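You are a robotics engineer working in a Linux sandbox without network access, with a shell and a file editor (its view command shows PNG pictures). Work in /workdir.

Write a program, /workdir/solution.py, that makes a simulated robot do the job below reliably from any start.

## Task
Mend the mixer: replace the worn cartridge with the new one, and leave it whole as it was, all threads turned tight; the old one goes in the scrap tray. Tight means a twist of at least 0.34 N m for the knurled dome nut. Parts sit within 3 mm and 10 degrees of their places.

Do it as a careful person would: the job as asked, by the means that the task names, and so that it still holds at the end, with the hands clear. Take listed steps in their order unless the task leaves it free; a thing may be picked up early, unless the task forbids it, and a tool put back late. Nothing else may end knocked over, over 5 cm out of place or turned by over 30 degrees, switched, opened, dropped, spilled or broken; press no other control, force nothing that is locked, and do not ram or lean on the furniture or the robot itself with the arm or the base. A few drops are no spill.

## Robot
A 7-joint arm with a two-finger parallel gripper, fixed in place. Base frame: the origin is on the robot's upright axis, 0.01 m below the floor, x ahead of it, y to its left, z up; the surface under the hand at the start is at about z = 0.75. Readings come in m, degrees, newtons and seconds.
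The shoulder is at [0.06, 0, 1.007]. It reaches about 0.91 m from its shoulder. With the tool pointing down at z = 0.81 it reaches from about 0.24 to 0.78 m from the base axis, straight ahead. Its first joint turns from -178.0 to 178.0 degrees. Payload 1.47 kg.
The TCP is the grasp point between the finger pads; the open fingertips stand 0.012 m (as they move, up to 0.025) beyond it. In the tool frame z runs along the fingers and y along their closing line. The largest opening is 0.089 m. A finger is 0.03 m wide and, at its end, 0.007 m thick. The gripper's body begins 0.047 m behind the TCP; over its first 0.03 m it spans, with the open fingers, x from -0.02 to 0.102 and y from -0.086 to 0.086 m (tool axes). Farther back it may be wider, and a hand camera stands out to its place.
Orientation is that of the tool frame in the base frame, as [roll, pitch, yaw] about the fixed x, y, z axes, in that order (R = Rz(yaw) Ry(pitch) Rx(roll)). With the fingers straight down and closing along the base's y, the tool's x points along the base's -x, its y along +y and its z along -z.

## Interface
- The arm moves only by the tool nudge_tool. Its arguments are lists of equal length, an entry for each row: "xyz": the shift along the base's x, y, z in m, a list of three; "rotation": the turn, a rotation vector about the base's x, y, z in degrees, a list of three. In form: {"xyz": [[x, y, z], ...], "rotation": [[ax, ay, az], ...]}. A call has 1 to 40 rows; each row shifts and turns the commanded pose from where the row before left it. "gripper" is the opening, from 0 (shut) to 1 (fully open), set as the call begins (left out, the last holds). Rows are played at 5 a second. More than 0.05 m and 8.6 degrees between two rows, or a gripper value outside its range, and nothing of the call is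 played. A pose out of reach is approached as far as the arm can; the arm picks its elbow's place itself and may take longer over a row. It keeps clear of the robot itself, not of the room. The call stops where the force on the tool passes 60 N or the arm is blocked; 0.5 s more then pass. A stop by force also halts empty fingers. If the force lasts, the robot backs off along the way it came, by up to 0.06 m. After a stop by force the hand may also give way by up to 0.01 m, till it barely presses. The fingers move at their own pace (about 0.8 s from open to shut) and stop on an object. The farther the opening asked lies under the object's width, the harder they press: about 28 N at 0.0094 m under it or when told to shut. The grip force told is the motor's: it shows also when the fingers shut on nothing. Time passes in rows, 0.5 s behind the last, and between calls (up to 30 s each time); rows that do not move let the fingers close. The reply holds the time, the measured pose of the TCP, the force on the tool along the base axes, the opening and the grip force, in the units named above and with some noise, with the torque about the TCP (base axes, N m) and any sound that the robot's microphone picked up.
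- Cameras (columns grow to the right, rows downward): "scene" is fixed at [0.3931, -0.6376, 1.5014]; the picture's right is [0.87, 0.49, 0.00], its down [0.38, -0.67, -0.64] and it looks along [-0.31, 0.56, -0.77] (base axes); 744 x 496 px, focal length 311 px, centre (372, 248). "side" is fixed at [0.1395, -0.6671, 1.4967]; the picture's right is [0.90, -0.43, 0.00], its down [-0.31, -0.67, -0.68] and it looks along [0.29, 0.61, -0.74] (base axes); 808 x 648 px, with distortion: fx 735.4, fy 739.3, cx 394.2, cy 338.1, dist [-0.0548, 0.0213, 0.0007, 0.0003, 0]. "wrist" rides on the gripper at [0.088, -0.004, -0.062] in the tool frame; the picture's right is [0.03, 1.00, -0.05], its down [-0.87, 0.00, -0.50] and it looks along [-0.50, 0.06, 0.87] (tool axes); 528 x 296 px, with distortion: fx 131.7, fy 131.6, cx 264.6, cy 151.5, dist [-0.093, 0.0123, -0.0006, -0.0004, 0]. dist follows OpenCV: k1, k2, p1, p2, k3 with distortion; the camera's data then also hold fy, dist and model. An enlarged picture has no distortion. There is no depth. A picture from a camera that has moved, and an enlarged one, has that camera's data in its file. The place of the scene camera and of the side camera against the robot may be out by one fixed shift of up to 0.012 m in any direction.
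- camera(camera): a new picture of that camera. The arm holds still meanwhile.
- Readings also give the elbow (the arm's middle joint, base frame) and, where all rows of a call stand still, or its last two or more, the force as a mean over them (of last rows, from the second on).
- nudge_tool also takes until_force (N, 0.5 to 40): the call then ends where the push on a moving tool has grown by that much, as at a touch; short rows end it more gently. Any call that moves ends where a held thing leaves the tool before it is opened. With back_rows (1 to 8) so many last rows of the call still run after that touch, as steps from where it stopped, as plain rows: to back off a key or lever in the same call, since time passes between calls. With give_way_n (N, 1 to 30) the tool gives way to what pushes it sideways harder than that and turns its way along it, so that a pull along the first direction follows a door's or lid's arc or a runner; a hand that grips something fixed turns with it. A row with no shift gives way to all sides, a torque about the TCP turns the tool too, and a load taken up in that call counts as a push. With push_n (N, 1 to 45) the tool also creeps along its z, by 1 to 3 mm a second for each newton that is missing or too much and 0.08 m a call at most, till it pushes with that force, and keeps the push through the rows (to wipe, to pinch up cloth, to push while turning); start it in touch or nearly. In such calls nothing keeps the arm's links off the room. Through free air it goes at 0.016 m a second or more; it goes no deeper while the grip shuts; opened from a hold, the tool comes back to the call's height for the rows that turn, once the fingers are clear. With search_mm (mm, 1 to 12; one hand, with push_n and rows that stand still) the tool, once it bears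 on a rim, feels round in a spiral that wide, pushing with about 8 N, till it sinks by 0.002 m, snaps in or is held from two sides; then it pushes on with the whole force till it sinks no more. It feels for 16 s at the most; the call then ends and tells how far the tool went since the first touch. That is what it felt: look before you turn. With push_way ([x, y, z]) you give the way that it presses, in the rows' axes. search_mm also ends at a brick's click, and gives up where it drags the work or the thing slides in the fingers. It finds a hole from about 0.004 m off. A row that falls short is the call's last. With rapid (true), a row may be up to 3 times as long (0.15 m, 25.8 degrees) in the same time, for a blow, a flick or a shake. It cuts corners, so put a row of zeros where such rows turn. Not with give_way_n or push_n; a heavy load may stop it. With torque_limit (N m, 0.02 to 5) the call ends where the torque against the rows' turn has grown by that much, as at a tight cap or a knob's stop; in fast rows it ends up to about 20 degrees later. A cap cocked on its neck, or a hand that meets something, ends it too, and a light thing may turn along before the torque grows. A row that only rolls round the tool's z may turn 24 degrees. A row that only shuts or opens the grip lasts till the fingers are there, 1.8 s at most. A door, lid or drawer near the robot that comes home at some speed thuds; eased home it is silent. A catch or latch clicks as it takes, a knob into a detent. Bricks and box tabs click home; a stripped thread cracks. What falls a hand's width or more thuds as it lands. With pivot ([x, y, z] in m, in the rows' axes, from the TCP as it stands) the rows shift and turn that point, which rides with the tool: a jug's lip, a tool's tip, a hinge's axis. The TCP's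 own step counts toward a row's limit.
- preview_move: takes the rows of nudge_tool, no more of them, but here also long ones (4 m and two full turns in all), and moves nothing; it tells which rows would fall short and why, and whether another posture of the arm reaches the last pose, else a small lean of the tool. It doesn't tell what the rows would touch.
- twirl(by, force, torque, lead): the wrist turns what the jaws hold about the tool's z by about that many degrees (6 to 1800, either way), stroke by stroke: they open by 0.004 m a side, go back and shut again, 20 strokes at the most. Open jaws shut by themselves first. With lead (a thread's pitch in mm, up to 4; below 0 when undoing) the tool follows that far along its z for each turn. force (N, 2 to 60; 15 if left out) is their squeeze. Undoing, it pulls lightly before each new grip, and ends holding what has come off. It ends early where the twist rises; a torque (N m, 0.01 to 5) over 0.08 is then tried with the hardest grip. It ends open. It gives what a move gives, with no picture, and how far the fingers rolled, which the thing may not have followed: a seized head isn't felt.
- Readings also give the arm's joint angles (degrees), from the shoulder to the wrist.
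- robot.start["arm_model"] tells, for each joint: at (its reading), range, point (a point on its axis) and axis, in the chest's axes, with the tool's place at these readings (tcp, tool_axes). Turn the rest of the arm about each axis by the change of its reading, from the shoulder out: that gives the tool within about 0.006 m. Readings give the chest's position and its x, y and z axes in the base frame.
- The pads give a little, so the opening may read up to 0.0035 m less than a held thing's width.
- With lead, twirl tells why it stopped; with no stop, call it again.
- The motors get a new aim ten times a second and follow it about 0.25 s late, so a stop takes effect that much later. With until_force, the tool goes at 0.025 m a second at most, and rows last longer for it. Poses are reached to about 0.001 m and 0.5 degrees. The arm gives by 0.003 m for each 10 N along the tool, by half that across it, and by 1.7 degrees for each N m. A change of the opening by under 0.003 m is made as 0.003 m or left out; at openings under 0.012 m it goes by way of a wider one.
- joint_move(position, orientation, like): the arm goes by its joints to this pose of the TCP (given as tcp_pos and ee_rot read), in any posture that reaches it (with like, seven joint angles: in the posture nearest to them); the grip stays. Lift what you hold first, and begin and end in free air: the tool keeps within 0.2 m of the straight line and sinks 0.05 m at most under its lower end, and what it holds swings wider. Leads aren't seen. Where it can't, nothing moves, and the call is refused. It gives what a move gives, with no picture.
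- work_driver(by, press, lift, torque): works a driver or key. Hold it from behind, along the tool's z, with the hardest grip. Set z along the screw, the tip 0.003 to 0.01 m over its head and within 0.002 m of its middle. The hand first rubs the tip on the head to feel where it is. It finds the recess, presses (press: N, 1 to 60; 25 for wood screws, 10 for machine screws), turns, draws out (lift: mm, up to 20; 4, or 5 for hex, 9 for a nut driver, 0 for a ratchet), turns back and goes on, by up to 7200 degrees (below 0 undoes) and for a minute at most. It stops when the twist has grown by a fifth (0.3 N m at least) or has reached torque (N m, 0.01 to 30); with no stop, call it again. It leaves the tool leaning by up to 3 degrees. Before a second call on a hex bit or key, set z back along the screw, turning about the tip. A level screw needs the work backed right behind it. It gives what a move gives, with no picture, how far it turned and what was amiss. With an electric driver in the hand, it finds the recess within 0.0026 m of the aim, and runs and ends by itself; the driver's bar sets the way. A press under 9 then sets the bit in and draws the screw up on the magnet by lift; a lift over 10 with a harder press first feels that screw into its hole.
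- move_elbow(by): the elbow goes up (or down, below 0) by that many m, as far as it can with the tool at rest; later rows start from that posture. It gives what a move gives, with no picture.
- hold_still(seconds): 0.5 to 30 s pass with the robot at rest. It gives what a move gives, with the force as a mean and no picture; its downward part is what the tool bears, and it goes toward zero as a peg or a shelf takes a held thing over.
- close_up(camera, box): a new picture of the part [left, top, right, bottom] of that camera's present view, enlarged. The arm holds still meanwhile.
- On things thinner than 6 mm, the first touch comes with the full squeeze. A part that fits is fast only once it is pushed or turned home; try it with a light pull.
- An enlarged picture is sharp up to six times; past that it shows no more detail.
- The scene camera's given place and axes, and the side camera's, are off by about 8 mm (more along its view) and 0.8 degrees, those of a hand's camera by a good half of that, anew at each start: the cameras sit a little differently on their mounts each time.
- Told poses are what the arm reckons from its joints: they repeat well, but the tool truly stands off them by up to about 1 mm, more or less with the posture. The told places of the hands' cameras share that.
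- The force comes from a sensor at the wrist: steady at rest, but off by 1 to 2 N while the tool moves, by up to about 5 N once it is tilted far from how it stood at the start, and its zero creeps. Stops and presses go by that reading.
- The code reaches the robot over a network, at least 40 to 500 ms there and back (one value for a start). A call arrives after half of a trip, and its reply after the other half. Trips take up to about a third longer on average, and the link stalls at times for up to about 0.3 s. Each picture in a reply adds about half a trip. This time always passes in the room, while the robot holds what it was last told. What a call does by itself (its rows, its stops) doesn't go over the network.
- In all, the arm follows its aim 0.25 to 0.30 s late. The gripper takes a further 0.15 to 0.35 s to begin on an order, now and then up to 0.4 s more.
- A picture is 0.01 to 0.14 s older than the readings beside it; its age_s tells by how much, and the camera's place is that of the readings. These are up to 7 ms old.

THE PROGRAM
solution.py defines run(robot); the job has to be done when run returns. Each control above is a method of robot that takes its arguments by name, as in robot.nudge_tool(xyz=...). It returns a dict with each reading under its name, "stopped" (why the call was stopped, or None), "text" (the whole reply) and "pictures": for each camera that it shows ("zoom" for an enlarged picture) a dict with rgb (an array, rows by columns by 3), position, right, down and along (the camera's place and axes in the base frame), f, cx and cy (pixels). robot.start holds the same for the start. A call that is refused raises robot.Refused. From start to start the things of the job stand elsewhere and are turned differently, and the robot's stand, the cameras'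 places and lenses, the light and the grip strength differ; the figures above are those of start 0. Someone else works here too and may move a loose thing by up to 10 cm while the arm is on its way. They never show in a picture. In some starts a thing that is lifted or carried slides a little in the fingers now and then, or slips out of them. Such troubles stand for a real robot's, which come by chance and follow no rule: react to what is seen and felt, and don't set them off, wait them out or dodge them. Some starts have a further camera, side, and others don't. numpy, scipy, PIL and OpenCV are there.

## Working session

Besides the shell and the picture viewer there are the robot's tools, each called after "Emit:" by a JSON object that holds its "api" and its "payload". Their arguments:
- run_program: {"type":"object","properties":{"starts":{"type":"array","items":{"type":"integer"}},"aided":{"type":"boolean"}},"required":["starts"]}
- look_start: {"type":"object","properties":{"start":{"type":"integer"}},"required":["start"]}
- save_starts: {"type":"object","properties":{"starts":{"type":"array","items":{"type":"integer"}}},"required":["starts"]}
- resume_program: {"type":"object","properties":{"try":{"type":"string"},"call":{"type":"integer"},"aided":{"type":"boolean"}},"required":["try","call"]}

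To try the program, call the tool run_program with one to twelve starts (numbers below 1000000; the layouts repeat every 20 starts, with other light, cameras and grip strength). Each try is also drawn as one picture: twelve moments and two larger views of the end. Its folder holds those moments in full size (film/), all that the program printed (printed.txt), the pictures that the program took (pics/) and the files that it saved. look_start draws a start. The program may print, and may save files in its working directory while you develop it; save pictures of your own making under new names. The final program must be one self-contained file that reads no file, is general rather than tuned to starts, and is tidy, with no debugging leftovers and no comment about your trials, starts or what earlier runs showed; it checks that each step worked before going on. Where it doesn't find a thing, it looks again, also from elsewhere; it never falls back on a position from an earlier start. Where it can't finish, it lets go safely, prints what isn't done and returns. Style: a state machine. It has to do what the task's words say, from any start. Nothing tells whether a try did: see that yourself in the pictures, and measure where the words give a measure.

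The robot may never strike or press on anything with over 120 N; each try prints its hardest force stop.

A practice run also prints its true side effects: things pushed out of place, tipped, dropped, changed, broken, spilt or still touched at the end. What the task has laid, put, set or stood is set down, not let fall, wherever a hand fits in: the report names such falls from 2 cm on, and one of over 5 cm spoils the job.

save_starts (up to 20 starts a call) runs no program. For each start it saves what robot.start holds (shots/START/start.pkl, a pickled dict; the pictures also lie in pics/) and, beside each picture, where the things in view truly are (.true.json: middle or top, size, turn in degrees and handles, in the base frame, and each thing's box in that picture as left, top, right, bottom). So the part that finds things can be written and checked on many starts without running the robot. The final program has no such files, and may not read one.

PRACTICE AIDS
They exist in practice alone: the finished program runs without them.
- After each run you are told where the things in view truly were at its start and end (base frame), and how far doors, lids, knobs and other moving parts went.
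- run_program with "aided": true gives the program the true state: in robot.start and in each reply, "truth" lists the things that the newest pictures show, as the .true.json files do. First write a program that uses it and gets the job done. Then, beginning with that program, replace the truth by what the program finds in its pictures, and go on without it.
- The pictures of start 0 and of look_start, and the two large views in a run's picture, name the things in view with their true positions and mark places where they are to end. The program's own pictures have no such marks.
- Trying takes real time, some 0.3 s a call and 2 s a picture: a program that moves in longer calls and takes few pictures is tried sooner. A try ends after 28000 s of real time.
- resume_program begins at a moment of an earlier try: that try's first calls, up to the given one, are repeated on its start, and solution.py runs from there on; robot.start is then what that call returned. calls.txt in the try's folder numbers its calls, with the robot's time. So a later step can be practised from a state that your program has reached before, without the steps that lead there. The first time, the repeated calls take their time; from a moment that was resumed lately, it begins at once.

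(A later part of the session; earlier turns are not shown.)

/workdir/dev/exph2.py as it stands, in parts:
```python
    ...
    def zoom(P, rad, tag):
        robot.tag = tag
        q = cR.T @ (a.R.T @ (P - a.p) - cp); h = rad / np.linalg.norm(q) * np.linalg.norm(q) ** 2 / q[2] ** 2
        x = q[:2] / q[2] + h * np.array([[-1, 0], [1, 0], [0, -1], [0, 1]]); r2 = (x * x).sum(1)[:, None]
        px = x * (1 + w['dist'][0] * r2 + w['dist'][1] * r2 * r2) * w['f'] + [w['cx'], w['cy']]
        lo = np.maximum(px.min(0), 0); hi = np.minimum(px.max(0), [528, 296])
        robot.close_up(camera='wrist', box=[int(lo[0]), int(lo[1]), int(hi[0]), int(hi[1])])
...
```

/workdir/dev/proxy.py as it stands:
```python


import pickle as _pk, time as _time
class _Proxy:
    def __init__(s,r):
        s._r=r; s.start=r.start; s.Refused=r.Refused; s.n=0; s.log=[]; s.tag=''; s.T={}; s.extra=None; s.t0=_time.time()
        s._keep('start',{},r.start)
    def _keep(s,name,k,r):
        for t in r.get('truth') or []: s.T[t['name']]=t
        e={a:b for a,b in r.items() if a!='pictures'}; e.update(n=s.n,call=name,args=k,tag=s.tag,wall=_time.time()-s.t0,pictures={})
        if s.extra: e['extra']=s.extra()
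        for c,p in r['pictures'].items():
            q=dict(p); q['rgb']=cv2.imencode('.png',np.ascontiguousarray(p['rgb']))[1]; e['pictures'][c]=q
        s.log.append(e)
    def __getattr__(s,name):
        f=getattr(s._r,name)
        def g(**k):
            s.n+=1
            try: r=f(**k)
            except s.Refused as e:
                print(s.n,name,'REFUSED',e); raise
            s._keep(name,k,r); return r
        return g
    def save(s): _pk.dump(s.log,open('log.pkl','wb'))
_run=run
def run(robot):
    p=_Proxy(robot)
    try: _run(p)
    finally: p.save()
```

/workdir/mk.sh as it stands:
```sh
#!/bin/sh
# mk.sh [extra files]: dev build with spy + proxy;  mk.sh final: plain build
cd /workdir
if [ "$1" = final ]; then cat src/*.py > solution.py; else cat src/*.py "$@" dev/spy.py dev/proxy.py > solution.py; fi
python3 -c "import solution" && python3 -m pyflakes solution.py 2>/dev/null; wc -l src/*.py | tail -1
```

Emit:
{"api": "run_program", "payload": {"starts": [2010,2011,2012,2013,2014,2015,2016,2017,2018,2019]}}

```text
start 2010: the program ran to its end; ended at 1621 s after 809 calls; force stops 0; side effects: none; picture: runs/036_start2010/film.png
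truly, at the start (base frame, m): mixer body middle [0.473, -0.268, 0.782], turned -96.0 degrees; new cartridge middle [0.444, 0.025, 0.772], turned 0.0 degrees; knurled dome nut middle [0.508, -0.271, 0.84], turned -96.0 degrees; mixer lever middle [0.473, -0.268, 0.879], turned -96.0 degrees; fct scrap top [0.446, -0.478, 0.737], turned -98.0 degrees; scrap tray middle [0.446, -0.478, 0.744], turned -98.0 degrees
truly, at the end (base frame, m): mixer body middle [0.476, -0.266, 0.782], turned -98.0 degrees; new cartridge middle [0.509, -0.271, 0.842], turned -98.0 degrees; knurled dome nut middle [0.51, -0.271, 0.84], turned -163.0 degrees; mixer lever middle [0.476, -0.266, 0.879], turned -98.0 degrees; worn cartridge middle [0.445, -0.476, 0.773], turned 129.0 degrees; fct scrap top [0.446, -0.478, 0.737], turned -98.0 degrees; mixer leaflet middle [0.733, -0.199, 0.857], turned -95.0 degrees; scrap tray middle [0.446, -0.478, 0.744], turned -98.0 degrees; white spares tray middle [0.471, 0.04, 0.738], turned -82.0 degrees
Could not pull the worn cartridge: it sits too tight.
The nut is tightened to 0.55 N m.
The mixer is mended, and the worn cartridge lies in the scrap tray.

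start 2011: the program ran to its end; ended at 924 s after 421 calls; force stops 0; side effects: none; picture: runs/036_start2011/film.png
truly, at the start (base frame, m): mixer body middle [0.533, 0.389, 0.781], turned -30.0 degrees; new cartridge middle [0.213, 0.493, 0.772], turned -109.0 degrees; knurled dome nut middle [0.549, 0.417, 0.835], turned 34.0 degrees; mixer lever middle [0.533, 0.389, 0.871], turned -30.0 degrees; fct scrap top [0.616, 0.177, 0.739], turned -52.0 degrees; mixer leaflet middle [0.588, 0.614, 0.858], turned -35.0 degrees; white spares tray middle [0.186, 0.496, 0.741], turned -55.0 degrees; scrap tray middle [0.616, 0.177, 0.745], turned -52.0 degrees
truly, at the end (base frame, m): mixer body middle [0.531, 0.391, 0.781], turned -36.0 degrees; new cartridge middle [0.549, 0.416, 0.836], turned -35.0 degrees; knurled dome nut middle [0.55, 0.417, 0.835], turned -115.0 degrees; mixer lever middle [0.531, 0.391, 0.871], turned -35.0 degrees; worn cartridge middle [0.615, 0.177, 0.772], turned -72.0 degrees; fct scrap top [0.617, 0.177, 0.739], turned -52.0 degrees; mixer leaflet middle [0.588, 0.614, 0.858], turned -35.0 degrees; scrap tray middle [0.617, 0.177, 0.745], turned -52.0 degrees
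The nut is tightened to 0.58 N m.
The mixer is mended, and the worn cartridge lies in the scrap tray.

start 2012: the program ran to its end; ended at 941 s after 448 calls; force stops 0; side effects: none; picture: runs/036_start2012/film.png
truly, at the start (base frame, m): mixer body middle [0.479, 0.465, 0.781], turned -51.0 degrees; new cartridge middle [0.325, 0.428, 0.773], turned 68.0 degrees; knurled dome nut middle [0.504, 0.485, 0.835], turned -51.0 degrees; mixer lever middle [0.479, 0.465, 0.871], turned -51.0 degrees; fct scrap top [0.674, 0.097, 0.74], turned -36.0 degrees; white spares tray middle [0.308, 0.422, 0.741], turned -36.0 degrees
truly, at the end (base frame, m): mixer body middle [0.481, 0.465, 0.781], turned -49.0 degrees; new cartridge middle [0.504, 0.485, 0.836], turned -49.0 degrees; knurled dome nut middle [0.505, 0.486, 0.835], turned 55.0 degrees; mixer lever middle [0.481, 0.465, 0.871], turned -49.0 degrees; worn cartridge middle [0.672, 0.097, 0.773], turned -81.0 degrees; fct scrap top [0.674, 0.097, 0.74], turned -36.0 degrees; mixer leaflet middle [0.677, 0.573, 0.861], turned -43.0 degrees; white spares tray middle [0.308, 0.422, 0.741], turned -36.0 degrees
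The nut is tightened to 0.56 N m.
The mixer is mended, and the worn cartridge lies in the scrap tray.

start 2013: the program ran to its end; ended at 977 s after 422 calls; force stops 0; side effects: none; picture: runs/036_start2013/film.png
truly, at the start (base frame, m): mixer body middle [0.45, 0.308, 0.789], turned -33.0 degrees; new cartridge middle [0.159, 0.509, 0.78], turned -86.0 degrees; knurled dome nut middle [0.468, 0.336, 0.845], turned -33.0 degrees; mixer lever middle [0.45, 0.308, 0.882], turned -33.0 degrees; fct scrap top [0.64, 0.161, 0.745], turned -21.0 degrees; scrap tray middle [0.64, 0.161, 0.753], turned -21.0 degrees
truly, at the end (base frame, m): mixer body middle [0.449, 0.308, 0.789], turned -32.0 degrees; new cartridge middle [0.466, 0.335, 0.846], turned -32.0 degrees; knurled dome nut middle [0.466, 0.336, 0.845], turned -152.0 degrees; mixer lever middle [0.449, 0.308, 0.882], turned -31.0 degrees; worn cartridge middle [0.637, 0.16, 0.78], turned -74.0 degrees; fct scrap top [0.64, 0.161, 0.745], turned -21.0 degrees; mixer leaflet middle [0.64, 0.604, 0.873], turned -38.0 degrees; scrap tray middle [0.64, 0.161, 0.753], turned -21.0 degrees
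The nut is tightened to 0.47 N m.
The mixer is mended, and the worn cartridge lies in the scrap tray.

start 2014: the program ran to its end; ended at 953 s after 413 calls; force stops 0; side effects: none; picture: runs/036_start2014/film.png
truly, at the start (base frame, m): mixer body middle [0.479, 0.415, 0.778], turned -77.0 degrees; new cartridge middle [0.145, 0.551, 0.771], turned -90.0 degrees; knurled dome nut middle [0.509, 0.422, 0.83], turned -77.0 degrees; mixer lever middle [0.479, 0.415, 0.864], turned -77.0 degrees; fct scrap top [0.601, 0.224, 0.739], turned -32.0 degrees; white spares tray middle [0.15, 0.566, 0.741], turned -50.0 degrees
truly, at the end (base frame, m): mixer body middle [0.481, 0.415, 0.778], turned -79.0 degrees; new cartridge middle [0.51, 0.42, 0.831], turned -79.0 degrees; knurled dome nut middle [0.511, 0.421, 0.83], turned -119.0 degrees; mixer lever middle [0.482, 0.415, 0.864], turned -79.0 degrees; worn cartridge middle [0.599, 0.224, 0.771], turned -68.0 degrees; fct scrap top [0.601, 0.225, 0.739], turned -32.0 degrees; mixer leaflet middle [0.568, 0.623, 0.866], turned -35.0 degrees; scrap tray middle [0.601, 0.225, 0.746], turned -32.0 degrees
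The nut is tightened to 0.48 N m.
The mixer is mended, and the worn cartridge lies in the scrap tray.

start 2015: the program ran to its end; ended at 5318 s after 1027 calls; force stops 0; side effects: fct lever on the floor; picture: runs/036_start2015/film.png
truly, at the start (base frame, m): mixer body middle [0.477, 0.345, 0.788], turned -37.0 degrees; new cartridge middle [0.256, 0.542, 0.78], turned -163.0 degrees; knurled dome nut middle [0.496, 0.371, 0.842], turned -37.0 degrees; mixer lever middle [0.477, 0.345, 0.878], turned -37.0 degrees; fct scrap top [0.688, 0.108, 0.747], turned -55.0 degrees; scrap tray middle [0.688, 0.108, 0.754], turned -55.0 degrees
truly, at the end (base frame, m): mixer body middle [0.477, 0.345, 0.788], turned -37.0 degrees; new cartridge middle [0.256, 0.542, 0.78], turned -163.0 degrees; knurled dome nut middle [0.496, 0.371, 0.842], turned -37.0 degrees; mixer lever middle [0.105, 0.236, 0.016], turned 69.0 degrees; worn cartridge middle [0.495, 0.37, 0.844], turned -37.0 degrees; fct scrap top [0.688, 0.108, 0.747], turned -55.0 degrees
Could not lay the lever aside: it slipped out of the fingers.
Could not check the lever is off: the lever is nowhere to be seen.
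Could not pull the lever off: the lever is nowhere to be seen.
Could not check the lever is off: the lever is nowhere to be seen.
Could not pull the lever off: the lever is nowhere to be seen.
Could not check the lever is off: the lever is nowhere to be seen.
Could not pull the lever off: the lever is nowhere to be seen.
Not done: check the lever is off.
Not done: unscrew the nut.
Not done: lay the nut aside.
Not done: check the nut is off.
Not done: pull the worn cartridge.
Not done: scrap the worn cartridge.
Not done: put the new cartridge in.
Not done: start the nut.
Not done: screw the nut down.
Not done: check the nut is down.
Not done: tighten the nut.
Not done: straighten the mixer.
Not done: put the lever on.
Not done: inspect the mixer.

start 2016: the program ran to its end; ended at 909 s after 410 calls; force stops 0; side effects: none; picture: runs/036_start2016/film.png
truly, at the start (base frame, m): mixer body middle [0.594, 0.204, 0.787], turned -21.0 degrees; new cartridge middle [0.359, 0.403, 0.778], turned 126.0 degrees; knurled dome nut middle [0.606, 0.235, 0.842], turned 25.0 degrees; mixer lever middle [0.594, 0.204, 0.878], turned -21.0 degrees; fct scrap top [0.668, -0.059, 0.744], turned -103.0 degrees; white spares tray middle [0.35, 0.419, 0.746], turned -23.0 degrees
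truly, at the end (base frame, m): mixer body middle [0.594, 0.205, 0.787], turned -21.0 degrees; new cartridge middle [0.605, 0.234, 0.843], turned -21.0 degrees; knurled dome nut middle [0.606, 0.235, 0.842], turned -63.0 degrees; mixer lever middle [0.595, 0.205, 0.878], turned -20.0 degrees; worn cartridge middle [0.668, -0.06, 0.778], turned -96.0 degrees; fct scrap top [0.669, -0.059, 0.744], turned -103.0 degrees; mixer leaflet middle [0.76, 0.374, 0.867], turned -59.0 degrees; scrap tray middle [0.669, -0.059, 0.75], turned -103.0 degrees; white spares tray middle [0.35, 0.419, 0.746], turned -23.0 degrees
The nut is tightened to 0.55 N m.
Could not put the lever on: the lever has moved.
The mixer is mended, and the worn cartridge lies in the scrap tray.

start 2017: the program ran to its end; ended at 851 s after 426 calls; force stops 0; side effects: none; picture: runs/036_start2017/film.png
truly, at the start (base frame, m): mixer body middle [0.405, -0.156, 0.794], turned -82.0 degrees; new cartridge middle [0.474, 0.215, 0.786], turned -63.0 degrees; knurled dome nut middle [0.438, -0.152, 0.851], turned 43.0 degrees; mixer lever middle [0.405, -0.156, 0.887], turned -82.0 degrees; fct scrap top [0.532, -0.32, 0.751], turned -74.0 degrees; white spares tray middle [0.498, 0.22, 0.753], turned -99.0 degrees
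truly, at the end (base frame, m): mixer body middle [0.404, -0.157, 0.794], turned -81.0 degrees; new cartridge middle [0.436, -0.152, 0.852], turned -82.0 degrees; knurled dome nut middle [0.437, -0.152, 0.85], turned -98.0 degrees; mixer lever middle [0.404, -0.157, 0.887], turned -81.0 degrees; worn cartridge middle [0.53, -0.32, 0.786], turned -124.0 degrees; fct scrap top [0.532, -0.32, 0.751], turned -74.0 degrees; scrap tray middle [0.532, -0.32, 0.758], turned -74.0 degrees; mixer leaflet middle [0.775, -0.05, 0.873], turned -84.0 degrees
The nut is tightened to 0.49 N m.
The mixer is mended, and the worn cartridge lies in the scrap tray.

start 2018: the program ran to its end; ended at 890 s after 426 calls; force stops 0; side effects: none; picture: runs/036_start2018/film.png
truly, at the start (base frame, m): mixer body middle [0.448, 0.025, 0.78], turned -61.0 degrees; new cartridge middle [0.36, 0.257, 0.772], turned 77.0 degrees; knurled dome nut middle [0.477, 0.041, 0.837], turned 153.0 degrees; mixer lever middle [0.448, 0.025, 0.873], turned -61.0 degrees; fct scrap top [0.593, -0.177, 0.737], turned -61.0 degrees; white spares tray middle [0.335, 0.267, 0.74], turned -85.0 degrees; scrap tray middle [0.593, -0.177, 0.745], turned -61.0 degrees; mixer leaflet middle [0.771, 0.218, 0.862], turned -57.0 degrees
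truly, at the end (base frame, m): mixer body middle [0.445, 0.026, 0.78], turned -60.0 degrees; new cartridge middle [0.473, 0.042, 0.837], turned -60.0 degrees; knurled dome nut middle [0.474, 0.042, 0.836], turned 55.0 degrees; mixer lever middle [0.446, 0.026, 0.873], turned -60.0 degrees; worn cartridge middle [0.591, -0.175, 0.772], turned -108.0 degrees; fct scrap top [0.593, -0.177, 0.737], turned -61.0 degrees; scrap tray middle [0.593, -0.177, 0.745], turned -61.0 degrees; white spares tray middle [0.335, 0.267, 0.74], turned -85.0 degrees; mixer leaflet middle [0.771, 0.218, 0.862], turned -57.0 degrees
The nut is tightened to 0.58 N m.
The mixer is mended, and the worn cartridge lies in the scrap tray.

start 2019: the program ran to its end; ended at 1167 s after 472 calls; force stops 0; side effects: none; picture: runs/036_start2019/film.png
truly, at the start (base frame, m): mixer body middle [0.522, 0.212, 0.791], turned -38.0 degrees; new cartridge middle [0.38, 0.416, 0.783], turned -137.0 degrees; knurled dome nut middle [0.541, 0.237, 0.844], turned -38.0 degrees; mixer lever middle [0.522, 0.213, 0.88], turned -38.0 degrees; fct scrap top [0.624, -0.073, 0.75], turned -44.0 degrees; white spares tray middle [0.406, 0.428, 0.753], turned -54.0 degrees
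truly, at the end (base frame, m): mixer body middle [0.521, 0.212, 0.791], turned -39.0 degrees; new cartridge middle [0.54, 0.236, 0.846], turned -39.0 degrees; knurled dome nut middle [0.541, 0.237, 0.844], turned -104.0 degrees; mixer lever middle [0.521, 0.213, 0.88], turned -40.0 degrees; worn cartridge middle [0.623, -0.073, 0.783], turned -97.0 degrees; fct scrap top [0.624, -0.073, 0.75], turned -44.0 degrees; mixer leaflet middle [0.753, 0.334, 0.87], turned -54.0 degrees; white spares tray middle [0.406, 0.428, 0.753], turned -54.0 degrees; scrap tray middle [0.624, -0.073, 0.757], turned -44.0 degrees
The nut is tightened to 0.52 N m.
Could not put the lever on: the lever has turned in the fingers.
The mixer is mended, and the worn cartridge lies in the scrap tray.
```

View /workdir/runs/036_start2015/film.png

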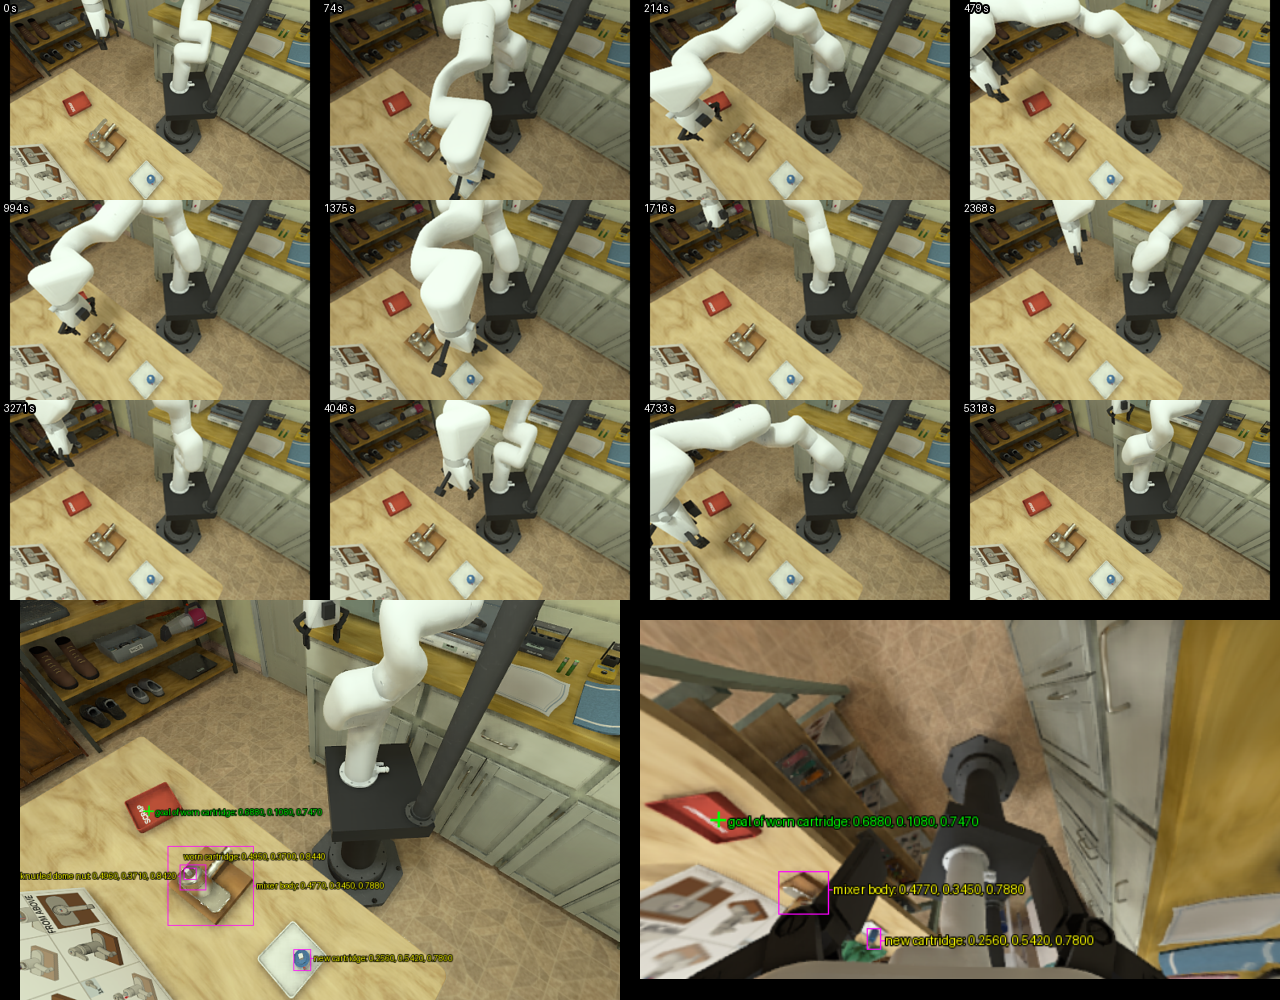

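```bash
cd /workdir && cp solution.py solution_036.py; cp -r src src_036; sed -n '55,100p' runs/036_start2015/calls.txt | tr '\n' ';'; ls runs/036_start2015/pics | grep png | head -50 | tr '\n' ' '
```

```text
55 93.0 s close_up;56 99.5 s nudge_tool;57 99.7 s close_up;58 102.6 s nudge_tool;59 102.7 s close_up;60 107.1 s nudge_tool;61 108.9 s nudge_tool;62 110.2 s nudge_tool;63 110.3 s close_up;64 115.8 s nudge_tool;65 118.0 s nudge_tool;66 119.8 s nudge_tool;67 121.5 s nudge_tool;68 123.2 s nudge_tool;69 124.8 s nudge_tool;70 126.5 s nudge_tool;71 128.1 s nudge_tool;72 129.9 s nudge_tool;73 131.2 s nudge_tool;74 132.5 s nudge_tool;75 134.5 s nudge_tool;76 136.0 s nudge_tool;77 136.1 s close_up;78 151.8 s nudge_tool;79 151.9 s close_up;80 156.7 s nudge_tool;81 156.8 s close_up;82 165.5 s nudge_tool;83 168.4 s nudge_tool;84 168.5 s close_up;85 182.9 s nudge_tool;86 183.0 s close_up;87 187.8 s nudge_tool;88 187.9 s close_up;89 196.7 s nudge_tool;90 199.8 s nudge_tool;91 199.9 s close_up;92 213.8 s nudge_tool;93 213.9 s close_up;94 218.7 s nudge_tool;95 218.9 s close_up;96 229.9 s nudge_tool;97 230.3 s close_up;98 235.0 s nudge_tool;99 235.2 s close_up;100 244.0 s nudge_tool;000_scene.png 000_side.png 000_wrist.png 001_wrist.png 006_zoom.png 008_zoom.png 011_zoom.png 013_zoom.png 016_zoom.png 018_zoom.png 020_zoom.png 023_zoom.png 025_zoom.png 027_zoom.png 030_zoom.png 032_zoom.png 035_zoom.png 037_zoom.png 040_zoom.png 046_zoom.png 050_wrist.png 053_wrist.png 055_wrist.png 057_wrist.png 061_zoom.png 064_zoom.png 066_zoom.png 069_zoom.png 072_zoom.png 074_zoom.png 079_zoom.png 096_zoom.png 099_zoom.png 1000_zoom.png 1002_zoom.png 1006_zoom.png 1008_zoom.png 1010_zoom.png 1012_zoom.png 1014_zoom.png 1016_zoom.png 1018_zoom.png 101_zoom.png 1020_zoom.png 1022_zoom.png 1024_zoom.png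 1026_zoom.png 1028_zoom.png 1030_zoom.png 1032_zoom.png 
```

```bash
cd /workdir && cat > solution.py <<'E'
def run(robot):
    print(robot.start["text"][:900])
    r = robot.camera(camera="wrist")
    print([(t.get("name"), t.get("middle")) for t in r.get("truth", [])])
    robot.camera(camera="scene")
E
```

```text
(no output)
```

Emit:
{"api": "resume_program", "payload": {"try": "036_start2015", "call": 73, "aided": true}}

```text
start 2015: the program ran to its end; ended at 132 s after 2 calls; force stops 0; side effects: fct lever on the floor; picture: runs/037_start2015/film.png
truly, at the start (base frame, m): mixer body middle [0.477, 0.345, 0.788], turned -37.0 degrees; new cartridge middle [0.256, 0.542, 0.78], turned -163.0 degrees; knurled dome nut middle [0.496, 0.371, 0.842], turned -37.0 degrees; mixer lever middle [0.477, 0.345, 0.878], turned -37.0 degrees; fct scrap top [0.688, 0.108, 0.747], turned -55.0 degrees; scrap tray middle [0.688, 0.108, 0.754], turned -55.0 degrees
truly, at the end (base frame, m): mixer body middle [0.477, 0.345, 0.788], turned -37.0 degrees; new cartridge middle [0.256, 0.542, 0.78], turned -163.0 degrees; knurled dome nut middle [0.496, 0.371, 0.842], turned -37.0 degrees; mixer lever middle [0.105, 0.236, 0.016], turned 69.0 degrees; worn cartridge middle [0.495, 0.37, 0.844], turned -37.0 degrees; fct scrap top [0.688, 0.108, 0.747], turned -55.0 degrees; mixer leaflet middle [0.717, 0.546, 0.868], turned -42.0 degrees; white spares tray middle [0.278, 0.534, 0.749], turned -46.0 degrees; scrap tray middle [0.688, 0.108, 0.754], turned -55.0 degrees
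t: 131.2
tcp_pos: [0.4957, 0.3707, 0.9422]
ee_rot: [179.9, -0.4, 52.6]
contact_force: [0.0, -0.2, -0.1]
mean force: [-0.14, -0.18, -0.11]
wrist_torque: [0.02, -0.01, 0.01]
finger_gap: 0.0348
grip_force: 0.0
joint angles: [22.8, 21.5, 20.9, 94.7, -8.3, 64.9, -6.8]
elbow: [0.194, 0.0771, 1.2621]
joints allow a turn about the tool's z of: [190.0, -190.0]
chest position: [0.0, 0.0, 1.007]
chest axes: [[1.0, 0.0, 0.0], [0.0, 1.0, 0.0], [0.0, 0.0, 1.0]]
[('mixer body', None), ('new cartridge', None), ('knurled dome nut', None), ('mixer lever', None), ('worn cartridge', None), ('fct scrap', None), ('mixer leaflet', None), ('white spares tray', None), ('scrap tray', None)]
```

Emit:
{"api": "resume_program", "payload": {"try": "036_start2015", "call": 74, "aided": true}}

```text
start 2015: the program ran to its end; ended at 133 s after 2 calls; force stops 0; side effects: fct lever on the floor; picture: runs/038_start2015/film.png
truly, at the start (base frame, m): mixer body middle [0.477, 0.345, 0.788], turned -37.0 degrees; new cartridge middle [0.256, 0.542, 0.78], turned -163.0 degrees; knurled dome nut middle [0.496, 0.371, 0.842], turned -37.0 degrees; mixer lever middle [0.477, 0.345, 0.878], turned -37.0 degrees; fct scrap top [0.688, 0.108, 0.747], turned -55.0 degrees; scrap tray middle [0.688, 0.108, 0.754], turned -55.0 degrees
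truly, at the end (base frame, m): mixer body middle [0.477, 0.345, 0.788], turned -37.0 degrees; new cartridge middle [0.256, 0.542, 0.78], turned -163.0 degrees; knurled dome nut middle [0.496, 0.371, 0.842], turned -37.0 degrees; mixer lever middle [0.105, 0.236, 0.016], turned 69.0 degrees; worn cartridge middle [0.495, 0.37, 0.844], turned -37.0 degrees; fct scrap top [0.688, 0.108, 0.747], turned -55.0 degrees; mixer leaflet middle [0.717, 0.546, 0.868], turned -42.0 degrees; white spares tray middle [0.278, 0.534, 0.749], turned -46.0 degrees; scrap tray middle [0.688, 0.108, 0.754], turned -55.0 degrees
t: 132.5
tcp_pos: [0.4957, 0.3708, 0.9423]
ee_rot: [179.9, -0.4, 52.6]
contact_force: [-0.2, -0.4, 0.0]
mean force: [-0.12, -0.23, -0.12]
wrist_torque: [0.05, -0.03, 0.01]
finger_gap: 0.0348
grip_force: 0.0
joint angles: [22.8, 21.5, 20.9, 94.7, -8.3, 64.9, -6.8]
elbow: [0.194, 0.0771, 1.2621]
joints allow a turn about the tool's z of: [190.0, -190.0]
chest position: [0.0, 0.0, 1.007]
chest axes: [[1.0, 0.0, 0.0], [0.0, 1.0, 0.0], [0.0, 0.0, 1.0]]
[('mixer body', None), ('new cartridge', None), ('knurled dome nut', None), ('mixer lever', None), ('worn cartridge', None), ('fct scrap', None), ('mixer leaflet', None), ('white spares tray', None), ('scrap tray', None)]
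```

```bash
cd /workdir && ./mk.sh final && cmp solution.py solution_036.py; ls -d runs/03[7-9]*; ls runs/037*/pics runs/038*/pics
```

```text
 1474 total
runs/037_start2015
runs/038_start2015
runs/037_start2015/pics:
094_wrist.json
094_wrist.png
095_scene.json
095_scene.png

runs/038_start2015/pics:
096_wrist.json
096_wrist.png
097_scene.json
097_scene.png
```

```bash
cd /workdir && cat > solution.py <<'E'
def run(robot):
    s = robot.start
    print({k: s.get(k) for k in ("t", "tcp_pos", "mean force", "wrist_torque", "finger_gap", "grip_force", "heard", "stopped")})
    robot.close_up(camera="wrist", box=[150, 60, 400, 296])
E
```

```text
(no output)
```

Emit:
{"api": "resume_program", "payload": {"try": "036_start2015", "call": 71, "aided": true}}

```text
start 2015: the program ran to its end; ended at 128 s after 1 calls; force stops 0; side effects: fct lever on the floor; picture: runs/039_start2015/film.png
truly, at the start (base frame, m): mixer body middle [0.477, 0.345, 0.788], turned -37.0 degrees; new cartridge middle [0.256, 0.542, 0.78], turned -163.0 degrees; knurled dome nut middle [0.496, 0.371, 0.842], turned -37.0 degrees; mixer lever middle [0.477, 0.345, 0.878], turned -37.0 degrees; fct scrap top [0.688, 0.108, 0.747], turned -55.0 degrees; scrap tray middle [0.688, 0.108, 0.754], turned -55.0 degrees
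truly, at the end (base frame, m): mixer body middle [0.477, 0.345, 0.788], turned -37.0 degrees; new cartridge middle [0.256, 0.542, 0.78], turned -163.0 degrees; knurled dome nut middle [0.496, 0.371, 0.842], turned -37.0 degrees; mixer lever middle [0.284, 0.309, 0.762], turned 13.0 degrees; worn cartridge middle [0.495, 0.37, 0.844], turned -37.0 degrees; fct scrap top [0.688, 0.108, 0.747], turned -55.0 degrees; mixer leaflet middle [0.717, 0.546, 0.868], turned -42.0 degrees; white spares tray middle [0.278, 0.534, 0.749], turned -46.0 degrees; scrap tray middle [0.688, 0.108, 0.754], turned -55.0 degrees
{'t': 128.1, 'tcp_pos': [0.4956, 0.3708, 0.9423], 'mean force': [-0.29, -0.47, 0.25], 'wrist_torque': [0.02, -0.04, 0.01], 'finger_gap': 0.0199, 'grip_force': 1.9, 'heard': 'thud', 'stopped': 'stopped in row 4: the held thing left the tool; the commanded pose is now the measured one'}
```

Emit:
{"api": "resume_program", "payload": {"try": "036_start2015", "call": 72, "aided": true}}

```text
start 2015: the program ran to its end; ended at 130 s after 1 calls; force stops 0; side effects: fct lever on the floor; picture: runs/040_start2015/film.png
truly, at the start (base frame, m): mixer body middle [0.477, 0.345, 0.788], turned -37.0 degrees; new cartridge middle [0.256, 0.542, 0.78], turned -163.0 degrees; knurled dome nut middle [0.496, 0.371, 0.842], turned -37.0 degrees; mixer lever middle [0.477, 0.345, 0.878], turned -37.0 degrees; fct scrap top [0.688, 0.108, 0.747], turned -55.0 degrees; scrap tray middle [0.688, 0.108, 0.754], turned -55.0 degrees
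truly, at the end (base frame, m): mixer body middle [0.477, 0.345, 0.788], turned -37.0 degrees; new cartridge middle [0.256, 0.542, 0.78], turned -163.0 degrees; knurled dome nut middle [0.496, 0.371, 0.842], turned -37.0 degrees; mixer lever middle [0.105, 0.236, 0.016], turned 69.0 degrees; worn cartridge middle [0.495, 0.37, 0.844], turned -37.0 degrees; fct scrap top [0.688, 0.108, 0.747], turned -55.0 degrees; mixer leaflet middle [0.717, 0.546, 0.868], turned -42.0 degrees; white spares tray middle [0.278, 0.534, 0.749], turned -46.0 degrees; scrap tray middle [0.688, 0.108, 0.754], turned -55.0 degrees
{'t': 129.9, 'tcp_pos': [0.4957, 0.3708, 0.9422], 'mean force': [-0.15, -0.22, -0.11], 'wrist_torque': [0.01, -0.05, 0.01], 'finger_gap': 0.0348, 'grip_force': 0.0, 'heard': 'thud', 'stopped': None}
```

```bash
cd /workdir && ./mk.sh final && cmp solution.py solution_036.py; python3 - <<'E'
from PIL import Image
import glob
fs=sorted(glob.glob('runs/039*/pics/*zoom.png')+glob.glob('runs/040*/pics/*zoom.png'))+['runs/036_start2015/pics/074_zoom.png','runs/036_start2015/pics/096_zoom.png']
print(fs)
im=Image.new('RGB',(1200,800))
for i,f in enumerate(fs):
    p=Image.open(f).convert('RGB'); p.thumbnail((596,396)); im.paste(p,((i%2)*600,(i//2)*400))
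im.save('m2015.png')
E
```

```text
 1474 total
['runs/039_start2015/pics/091_zoom.png', 'runs/040_start2015/pics/093_zoom.png', 'runs/036_start2015/pics/074_zoom.png', 'runs/036_start2015/pics/096_zoom.png']
```

View /workdir/m2015.png

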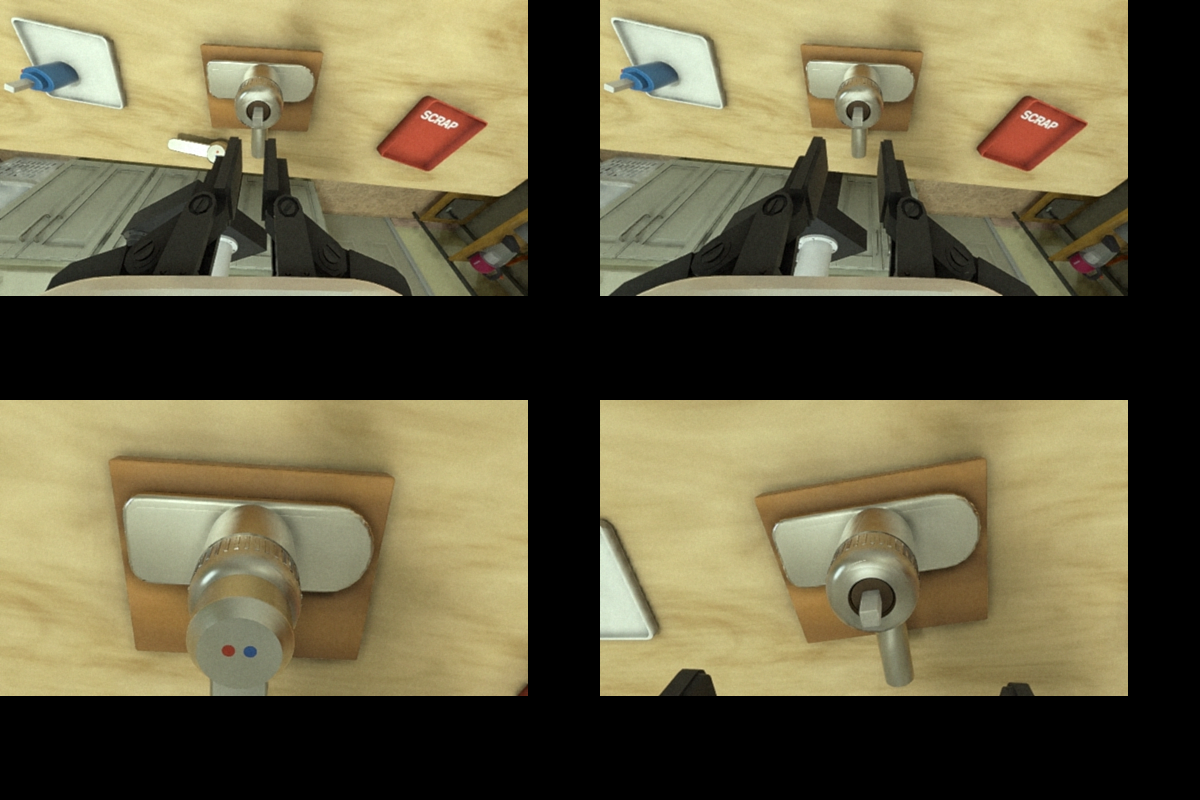

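```bash
cd /workdir && cmp solution.py solution_036.py && echo same; python3 - <<'E'
import json,glob
for s in range(20):
    d={}
    for f in glob.glob(f'shots/{s}/**/*.true.json',recursive=True):
        j=json.load(open(f))
        j=j if isinstance(j,list) else j.get('things',j)
        for t in j:
            n=t.get('name')
            if n in('mixer leaflet','white spares tray','scrap tray'):
                d[n]={k:v for k,v in t.items() if k not in('name','box','size','handles')}
    print(s,{k.split()[-2]+k.split()[-1][0]:[[round(x,3) for x in v] if isinstance(v,list) else v for v in x.values()][:2] for k,x in sorted(d.items())})
E
```

```text
same
0 {'mixerl': [[0.711, -0.19, 0.878], -97.0], 'sparest': [[0.46, 0.155, 0.756], -126.0]}
1 {'scrapt': [[0.424, -0.403, 0.751], -70.0]}
2 {}
3 {}
4 {'sparest': [[0.399, 0.111, 0.743], -68.0]}
5 {}
6 {'scrapt': [[0.608, -0.076, 0.761], -22.0], 'sparest': [[0.295, 0.317, 0.756], -101.0]}
7 {'sparest': [[0.151, 0.451, 0.741], -21.0]}
8 {'mixerl': [[0.739, 0.371, 0.867], -48.0], 'sparest': [[0.379, 0.333, 0.749], -2.0]}
9 {}
10 {}
11 {'scrapt': [[0.616, 0.177, 0.745], -52.0]}
12 {'scrapt': [[0.674, 0.097, 0.747], -36.0], 'sparest': [[0.308, 0.422, 0.741], -36.0]}
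13 {'sparest': [[0.173, 0.522, 0.748], -77.0]}
14 {'mixerl': [[0.568, 0.623, 0.866], -35.0], 'sparest': [[0.15, 0.566, 0.741], -50.0]}
15 {}
16 {}
17 {'sparest': [[0.498, 0.22, 0.753], -99.0]}
18 {'sparest': [[0.335, 0.267, 0.74], -85.0]}
19 {'sparest': [[0.406, 0.428, 0.753], -54.0]}
```

Emit:
{"api": "run_program", "payload": {"starts": [2000,2001,2002,2003,2004,2005,2006,2007,2008,2009]}}

```text
start 2000: the program ran to its end; ended at 1261 s after 529 calls; force stops 0; side effects: none; picture: runs/041_start2000/film.png
truly, at the start (base frame, m): mixer body middle [0.395, -0.061, 0.795], turned -86.0 degrees; new cartridge middle [0.449, 0.137, 0.787], turned 7.0 degrees; knurled dome nut middle [0.427, -0.059, 0.849], turned -109.0 degrees; mixer lever middle [0.395, -0.061, 0.884], turned -86.0 degrees; fct scrap top [0.37, -0.351, 0.754], turned -113.0 degrees; scrap tray middle [0.37, -0.351, 0.761], turned -113.0 degrees; mixer leaflet middle [0.711, -0.19, 0.878], turned -97.0 degrees
truly, at the end (base frame, m): mixer body middle [0.396, -0.061, 0.795], turned -87.0 degrees; new cartridge middle [0.427, -0.059, 0.85], turned -88.0 degrees; knurled dome nut middle [0.428, -0.06, 0.848], turned -117.0 degrees; mixer lever middle [0.397, -0.061, 0.884], turned -87.0 degrees; worn cartridge middle [0.369, -0.349, 0.787], turned -138.0 degrees; fct scrap top [0.37, -0.351, 0.754], turned -113.0 degrees; white spares tray middle [0.46, 0.155, 0.756], turned -126.0 degrees; mixer leaflet middle [0.711, -0.19, 0.878], turned -97.0 degrees; scrap tray middle [0.37, -0.351, 0.762], turned -113.0 degrees
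Could not lay the lever aside: it slipped out of the fingers.
Could not start the nut: the nut has moved.
Could not check the nut is down: it is not on its seat.
Could not start the nut: it slipped out of the fingers.
Could not check the nut is down: it is not on its seat.
The nut is tightened to 0.53 N m.
The mixer is mended, and the worn cartridge lies in the scrap tray.

start 2001: the program ran to its end; ended at 930 s after 421 calls; force stops 0; side effects: none; picture: runs/041_start2001/film.png
truly, at the start (base frame, m): mixer body middle [0.447, -0.091, 0.789], turned -68.0 degrees; new cartridge middle [0.408, 0.158, 0.78], turned -97.0 degrees; knurled dome nut middle [0.479, -0.078, 0.847], turned -121.0 degrees; mixer lever middle [0.447, -0.09, 0.884], turned -68.0 degrees; fct scrap top [0.424, -0.403, 0.744], turned -70.0 degrees; scrap tray middle [0.424, -0.403, 0.751], turned -70.0 degrees
truly, at the end (base frame, m): mixer body middle [0.447, -0.089, 0.789], turned -68.0 degrees; new cartridge middle [0.477, -0.077, 0.847], turned -67.0 degrees; knurled dome nut middle [0.478, -0.077, 0.846], turned 41.0 degrees; mixer lever middle [0.447, -0.09, 0.884], turned -67.0 degrees; worn cartridge middle [0.423, -0.403, 0.78], turned -138.0 degrees; fct scrap top [0.424, -0.403, 0.744], turned -70.0 degrees; mixer leaflet middle [0.753, -0.044, 0.866], turned -81.0 degrees; white spares tray middle [0.435, 0.166, 0.746], turned -76.0 degrees; scrap tray middle [0.424, -0.403, 0.751], turned -70.0 degrees
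The nut is tightened to 0.59 N m.
The mixer is mended, and the worn cartridge lies in the scrap tray.

start 2002: the program ran to its end; ended at 939 s after 432 calls; force stops 0; side effects: none; picture: runs/041_start2002/film.png
truly, at the start (base frame, m): mixer body middle [0.441, 0.184, 0.783], turned -44.0 degrees; new cartridge middle [0.357, 0.388, 0.775], turned 101.0 degrees; knurled dome nut middle [0.464, 0.208, 0.839], turned -44.0 degrees; mixer lever middle [0.441, 0.184, 0.876], turned -44.0 degrees; fct scrap top [0.636, -0.151, 0.74], turned -62.0 degrees; white spares tray middle [0.353, 0.38, 0.742], turned -34.0 degrees; green t-shirt middle [0.382, 0.604, 0.771], its own corners (two of the hem, then the upper outer ends) [[0.315, 0.56, 0.739], [0.365, 0.619, 0.737], [0.455, 0.535, 0.737], [0.291, 0.627, 0.738]], the middle of its top edge [0.488, 0.617, 0.737], 17% lying open
truly, at the end (base frame, m): mixer body middle [0.44, 0.184, 0.783], turned -44.0 degrees; new cartridge middle [0.462, 0.207, 0.841], turned -44.0 degrees; knurled dome nut middle [0.464, 0.208, 0.839], turned 153.0 degrees; mixer lever middle [0.44, 0.184, 0.876], turned -45.0 degrees; worn cartridge middle [0.635, -0.15, 0.774], turned -105.0 degrees; fct scrap top [0.636, -0.151, 0.74], turned -62.0 degrees; mixer leaflet middle [0.739, 0.295, 0.868], turned -54.0 degrees; white spares tray middle [0.353, 0.38, 0.742], turned -34.0 degrees
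Could not start the nut: it slipped out of the fingers.
Could not check the nut is down: it is not on its seat.
The nut is tightened to 0.57 N m.
The mixer is mended, and the worn cartridge lies in the scrap tray.

start 2003: the program ran to its end; ended at 1071 s after 476 calls; force stops 0; side effects: none; picture: runs/041_start2003/film.png
truly, at the start (base frame, m): mixer body middle [0.375, 0.074, 0.781], turned -81.0 degrees; new cartridge middle [0.354, 0.287, 0.773], turned 167.0 degrees; knurled dome nut middle [0.406, 0.079, 0.836], turned -63.0 degrees; mixer lever middle [0.375, 0.074, 0.87], turned -81.0 degrees; fct scrap top [0.502, -0.224, 0.74], turned -94.0 degrees; scrap tray middle [0.502, -0.224, 0.747], turned -94.0 degrees
truly, at the end (base frame, m): mixer body middle [0.375, 0.075, 0.781], turned -81.0 degrees; new cartridge middle [0.405, 0.08, 0.836], turned -81.0 degrees; knurled dome nut middle [0.406, 0.08, 0.834], turned -108.0 degrees; mixer lever middle [0.375, 0.075, 0.87], turned -81.0 degrees; worn cartridge middle [0.501, -0.223, 0.773], turned -117.0 degrees; fct scrap top [0.502, -0.224, 0.74], turned -94.0 degrees; white spares tray middle [0.379, 0.273, 0.742], turned -79.0 degrees; mixer leaflet middle [0.76, 0.084, 0.865], turned -76.0 degrees; scrap tray middle [0.502, -0.224, 0.747], turned -94.0 degrees
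Could not lay the nut aside: it slipped out of the fingers.
Could not check the nut is off: it is still on the mixer.
The nut is tightened to 0.50 N m.
The mixer is mended, and the worn cartridge lies in the scrap tray.

start 2004: the program ran to its end; ended at 1169 s after 472 calls; force stops 0; side effects: none; picture: runs/041_start2004/film.png
truly, at the start (base frame, m): mixer body middle [0.488, -0.191, 0.783], turned -67.0 degrees; new cartridge middle [0.393, 0.121, 0.775], turned 98.0 degrees; knurled dome nut middle [0.518, -0.179, 0.837], turned -67.0 degrees; mixer lever middle [0.488, -0.191, 0.873], turned -67.0 degrees; fct scrap top [0.452, -0.456, 0.741], turned -67.0 degrees; white spares tray middle [0.399, 0.111, 0.743], turned -68.0 degrees
truly, at the end (base frame, m): mixer body middle [0.492, -0.196, 0.783], turned -59.0 degrees; new cartridge middle [0.519, -0.181, 0.839], turned -60.0 degrees; knurled dome nut middle [0.52, -0.18, 0.837], turned 82.0 degrees; mixer lever middle [0.492, -0.196, 0.873], turned -59.0 degrees; worn cartridge middle [0.451, -0.455, 0.774], turned -139.0 degrees; fct scrap top [0.452, -0.457, 0.741], turned -67.0 degrees; mixer leaflet middle [0.763, -0.198, 0.861], turned -90.0 degrees; scrap tray middle [0.452, -0.457, 0.747], turned -67.0 degrees; white spares tray middle [0.399, 0.111, 0.743], turned -68.0 degrees
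The nut is tightened to 0.51 N m.
Could not put the lever on: the lever has moved.
The mixer is mended, and the worn cartridge lies in the scrap tray.

start 2005: the program ran to its end; ended at 965 s after 440 calls; force stops 0; side effects: none; picture: runs/041_start2005/film.png
truly, at the start (base frame, m): mixer body middle [0.427, 0.122, 0.79], turned -61.0 degrees; new cartridge middle [0.366, 0.319, 0.782], turned -49.0 degrees; knurled dome nut middle [0.455, 0.137, 0.846], turned -109.0 degrees; mixer lever middle [0.427, 0.122, 0.88], turned -61.0 degrees; fct scrap top [0.668, -0.223, 0.749], turned -90.0 degrees; white spares tray middle [0.394, 0.326, 0.75], turned -31.0 degrees; green t-shirt middle [0.438, 0.543, 0.78], its own corners (two of the hem, then the upper outer ends) [[0.367, 0.505, 0.748], [0.422, 0.56, 0.746], [0.504, 0.467, 0.746], [0.349, 0.574, 0.747]], the middle of its top edge [0.545, 0.546, 0.746], 17% lying open
truly, at the end (base frame, m): mixer body middle [0.426, 0.122, 0.79], turned -61.0 degrees; new cartridge middle [0.454, 0.136, 0.846], turned -60.0 degrees; knurled dome nut middle [0.454, 0.137, 0.844], turned -113.0 degrees; mixer lever middle [0.427, 0.122, 0.88], turned -61.0 degrees; worn cartridge middle [0.666, -0.223, 0.782], turned -110.0 degrees; fct scrap top [0.668, -0.223, 0.749], turned -90.0 degrees; white spares tray middle [0.394, 0.326, 0.75], turned -31.0 degrees; mixer leaflet middle [0.763, 0.2, 0.87], turned -59.0 degrees
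The nut is tightened to 0.50 N m.
The mixer is mended, and the worn cartridge lies in the scrap tray.

start 2006: the program ran to its end; ended at 929 s after 455 calls; force stops 0; side effects: none; picture: runs/041_start2006/film.png
truly, at the start (base frame, m): mixer body middle [0.498, 0.127, 0.798], turned -50.0 degrees; new cartridge middle [0.309, 0.296, 0.789], turned 168.0 degrees; knurled dome nut middle [0.524, 0.149, 0.855], turned -50.0 degrees; mixer lever middle [0.498, 0.127, 0.893], turned -50.0 degrees; fct scrap top [0.608, -0.077, 0.754], turned -22.0 degrees; white spares tray middle [0.295, 0.317, 0.756], turned -101.0 degrees; mixer leaflet middle [0.702, 0.351, 0.876], turned -53.0 degrees; green t-shirt middle [0.34, 0.655, 0.785], its own corners (two of the hem, then the upper outer ends) [[0.274, 0.61, 0.753], [0.323, 0.67, 0.751], [0.414, 0.587, 0.751], [0.249, 0.676, 0.753]], the middle of its top edge [0.446, 0.67, 0.751], 17% lying open
truly, at the end (base frame, m): mixer body middle [0.498, 0.127, 0.798], turned -50.0 degrees; new cartridge middle [0.522, 0.149, 0.856], turned -50.0 degrees; knurled dome nut middle [0.523, 0.149, 0.855], turned -91.0 degrees; mixer lever middle [0.498, 0.128, 0.893], turned -50.0 degrees; worn cartridge middle [0.606, -0.078, 0.789], turned -98.0 degrees; fct scrap top [0.608, -0.077, 0.754], turned -22.0 degrees; mixer leaflet middle [0.702, 0.351, 0.876], turned -53.0 degrees; scrap tray middle [0.608, -0.077, 0.761], turned -22.0 degrees; white spares tray middle [0.295, 0.317, 0.756], turned -101.0 degrees
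The nut is tightened to 0.61 N m.
The mixer is mended, and the worn cartridge lies in the scrap tray.

start 2007: the program ran to its end; ended at 870 s after 435 calls; force stops 0; side effects: none; picture: runs/041_start2007/film.png
truly, at the start (base frame, m): mixer body middle [0.38, 0.341, 0.784], turned -7.0 degrees; new cartridge middle [0.136, 0.438, 0.775], turned -80.0 degrees; knurled dome nut middle [0.384, 0.376, 0.843], turned -7.0 degrees; mixer lever middle [0.38, 0.342, 0.882], turned -7.0 degrees; fct scrap top [0.507, 0.185, 0.739], turned -26.0 degrees; scrap tray middle [0.507, 0.185, 0.745], turned -26.0 degrees
truly, at the end (base frame, m): mixer body middle [0.376, 0.342, 0.784], turned -13.0 degrees; new cartridge middle [0.383, 0.375, 0.845], turned -13.0 degrees; knurled dome nut middle [0.384, 0.376, 0.843], turned 79.0 degrees; mixer lever middle [0.376, 0.342, 0.882], turned -13.0 degrees; worn cartridge middle [0.505, 0.185, 0.775], turned -67.0 degrees; fct scrap top [0.507, 0.185, 0.739], turned -26.0 degrees; mixer leaflet middle [0.487, 0.629, 0.867], turned -31.0 degrees; scrap tray middle [0.507, 0.185, 0.745], turned -26.0 degrees; white spares tray middle [0.151, 0.451, 0.741], turned -21.0 degrees
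The nut is tightened to 0.57 N m.
The mixer is mended, and the worn cartridge lies in the scrap tray.

start 2008: the program ran to its end; ended at 956 s after 465 calls; force stops 0; side effects: none; picture: runs/041_start2008/film.png
truly, at the start (base frame, m): mixer body middle [0.518, 0.089, 0.787], turned -41.0 degrees; new cartridge middle [0.38, 0.305, 0.779], turned 66.0 degrees; knurled dome nut middle [0.538, 0.112, 0.839], turned 121.0 degrees; mixer lever middle [0.518, 0.089, 0.873], turned -41.0 degrees; fct scrap top [0.677, -0.094, 0.747], turned -71.0 degrees
truly, at the end (base frame, m): mixer body middle [0.514, 0.089, 0.787], turned -43.0 degrees; new cartridge middle [0.535, 0.111, 0.84], turned -43.0 degrees; knurled dome nut middle [0.535, 0.112, 0.839], turned -77.0 degrees; mixer lever middle [0.515, 0.089, 0.873], turned -42.0 degrees; worn cartridge middle [0.677, -0.094, 0.779], turned -98.0 degrees; fct scrap top [0.677, -0.094, 0.747], turned -71.0 degrees; scrap tray middle [0.677, -0.094, 0.754], turned -71.0 degrees; mixer leaflet middle [0.739, 0.371, 0.867], turned -48.0 degrees; white spares tray middle [0.379, 0.333, 0.749], turned -2.0 degrees
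The nut is tightened to 0.51 N m.
The mixer is mended, and the worn cartridge lies in the scrap tray.

start 2009: the program ran to its end; ended at 909 s after 438 calls; force stops 0; side effects: none; picture: runs/041_start2009/film.png
truly, at the start (base frame, m): mixer body middle [0.446, 0.291, 0.778], turned -73.0 degrees; new cartridge middle [0.271, 0.421, 0.769], turned -130.0 degrees; knurled dome nut middle [0.478, 0.301, 0.834], turned -73.0 degrees; mixer lever middle [0.446, 0.291, 0.871], turned -73.0 degrees; fct scrap top [0.628, 0.125, 0.735], turned -46.0 degrees; white spares tray middle [0.245, 0.425, 0.737], turned -34.0 degrees
truly, at the end (base frame, m): mixer body middle [0.449, 0.297, 0.778], turned -75.0 degrees; new cartridge middle [0.48, 0.306, 0.835], turned -75.0 degrees; knurled dome nut middle [0.481, 0.306, 0.834], turned 68.0 degrees; mixer lever middle [0.449, 0.297, 0.871], turned -75.0 degrees; worn cartridge middle [0.627, 0.125, 0.769], turned -78.0 degrees; fct scrap top [0.628, 0.125, 0.735], turned -46.0 degrees; mixer leaflet middle [0.586, 0.562, 0.861], turned -38.0 degrees; scrap tray middle [0.628, 0.125, 0.742], turned -46.0 degrees; white spares tray middle [0.245, 0.425, 0.737], turned -34.0 degrees
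Could not start the nut: the nut has moved.
Could not check the nut is down: it is not on its seat.
The nut is tightened to 0.47 N m.
The mixer is mended, and the worn cartridge lies in the scrap tray.
```

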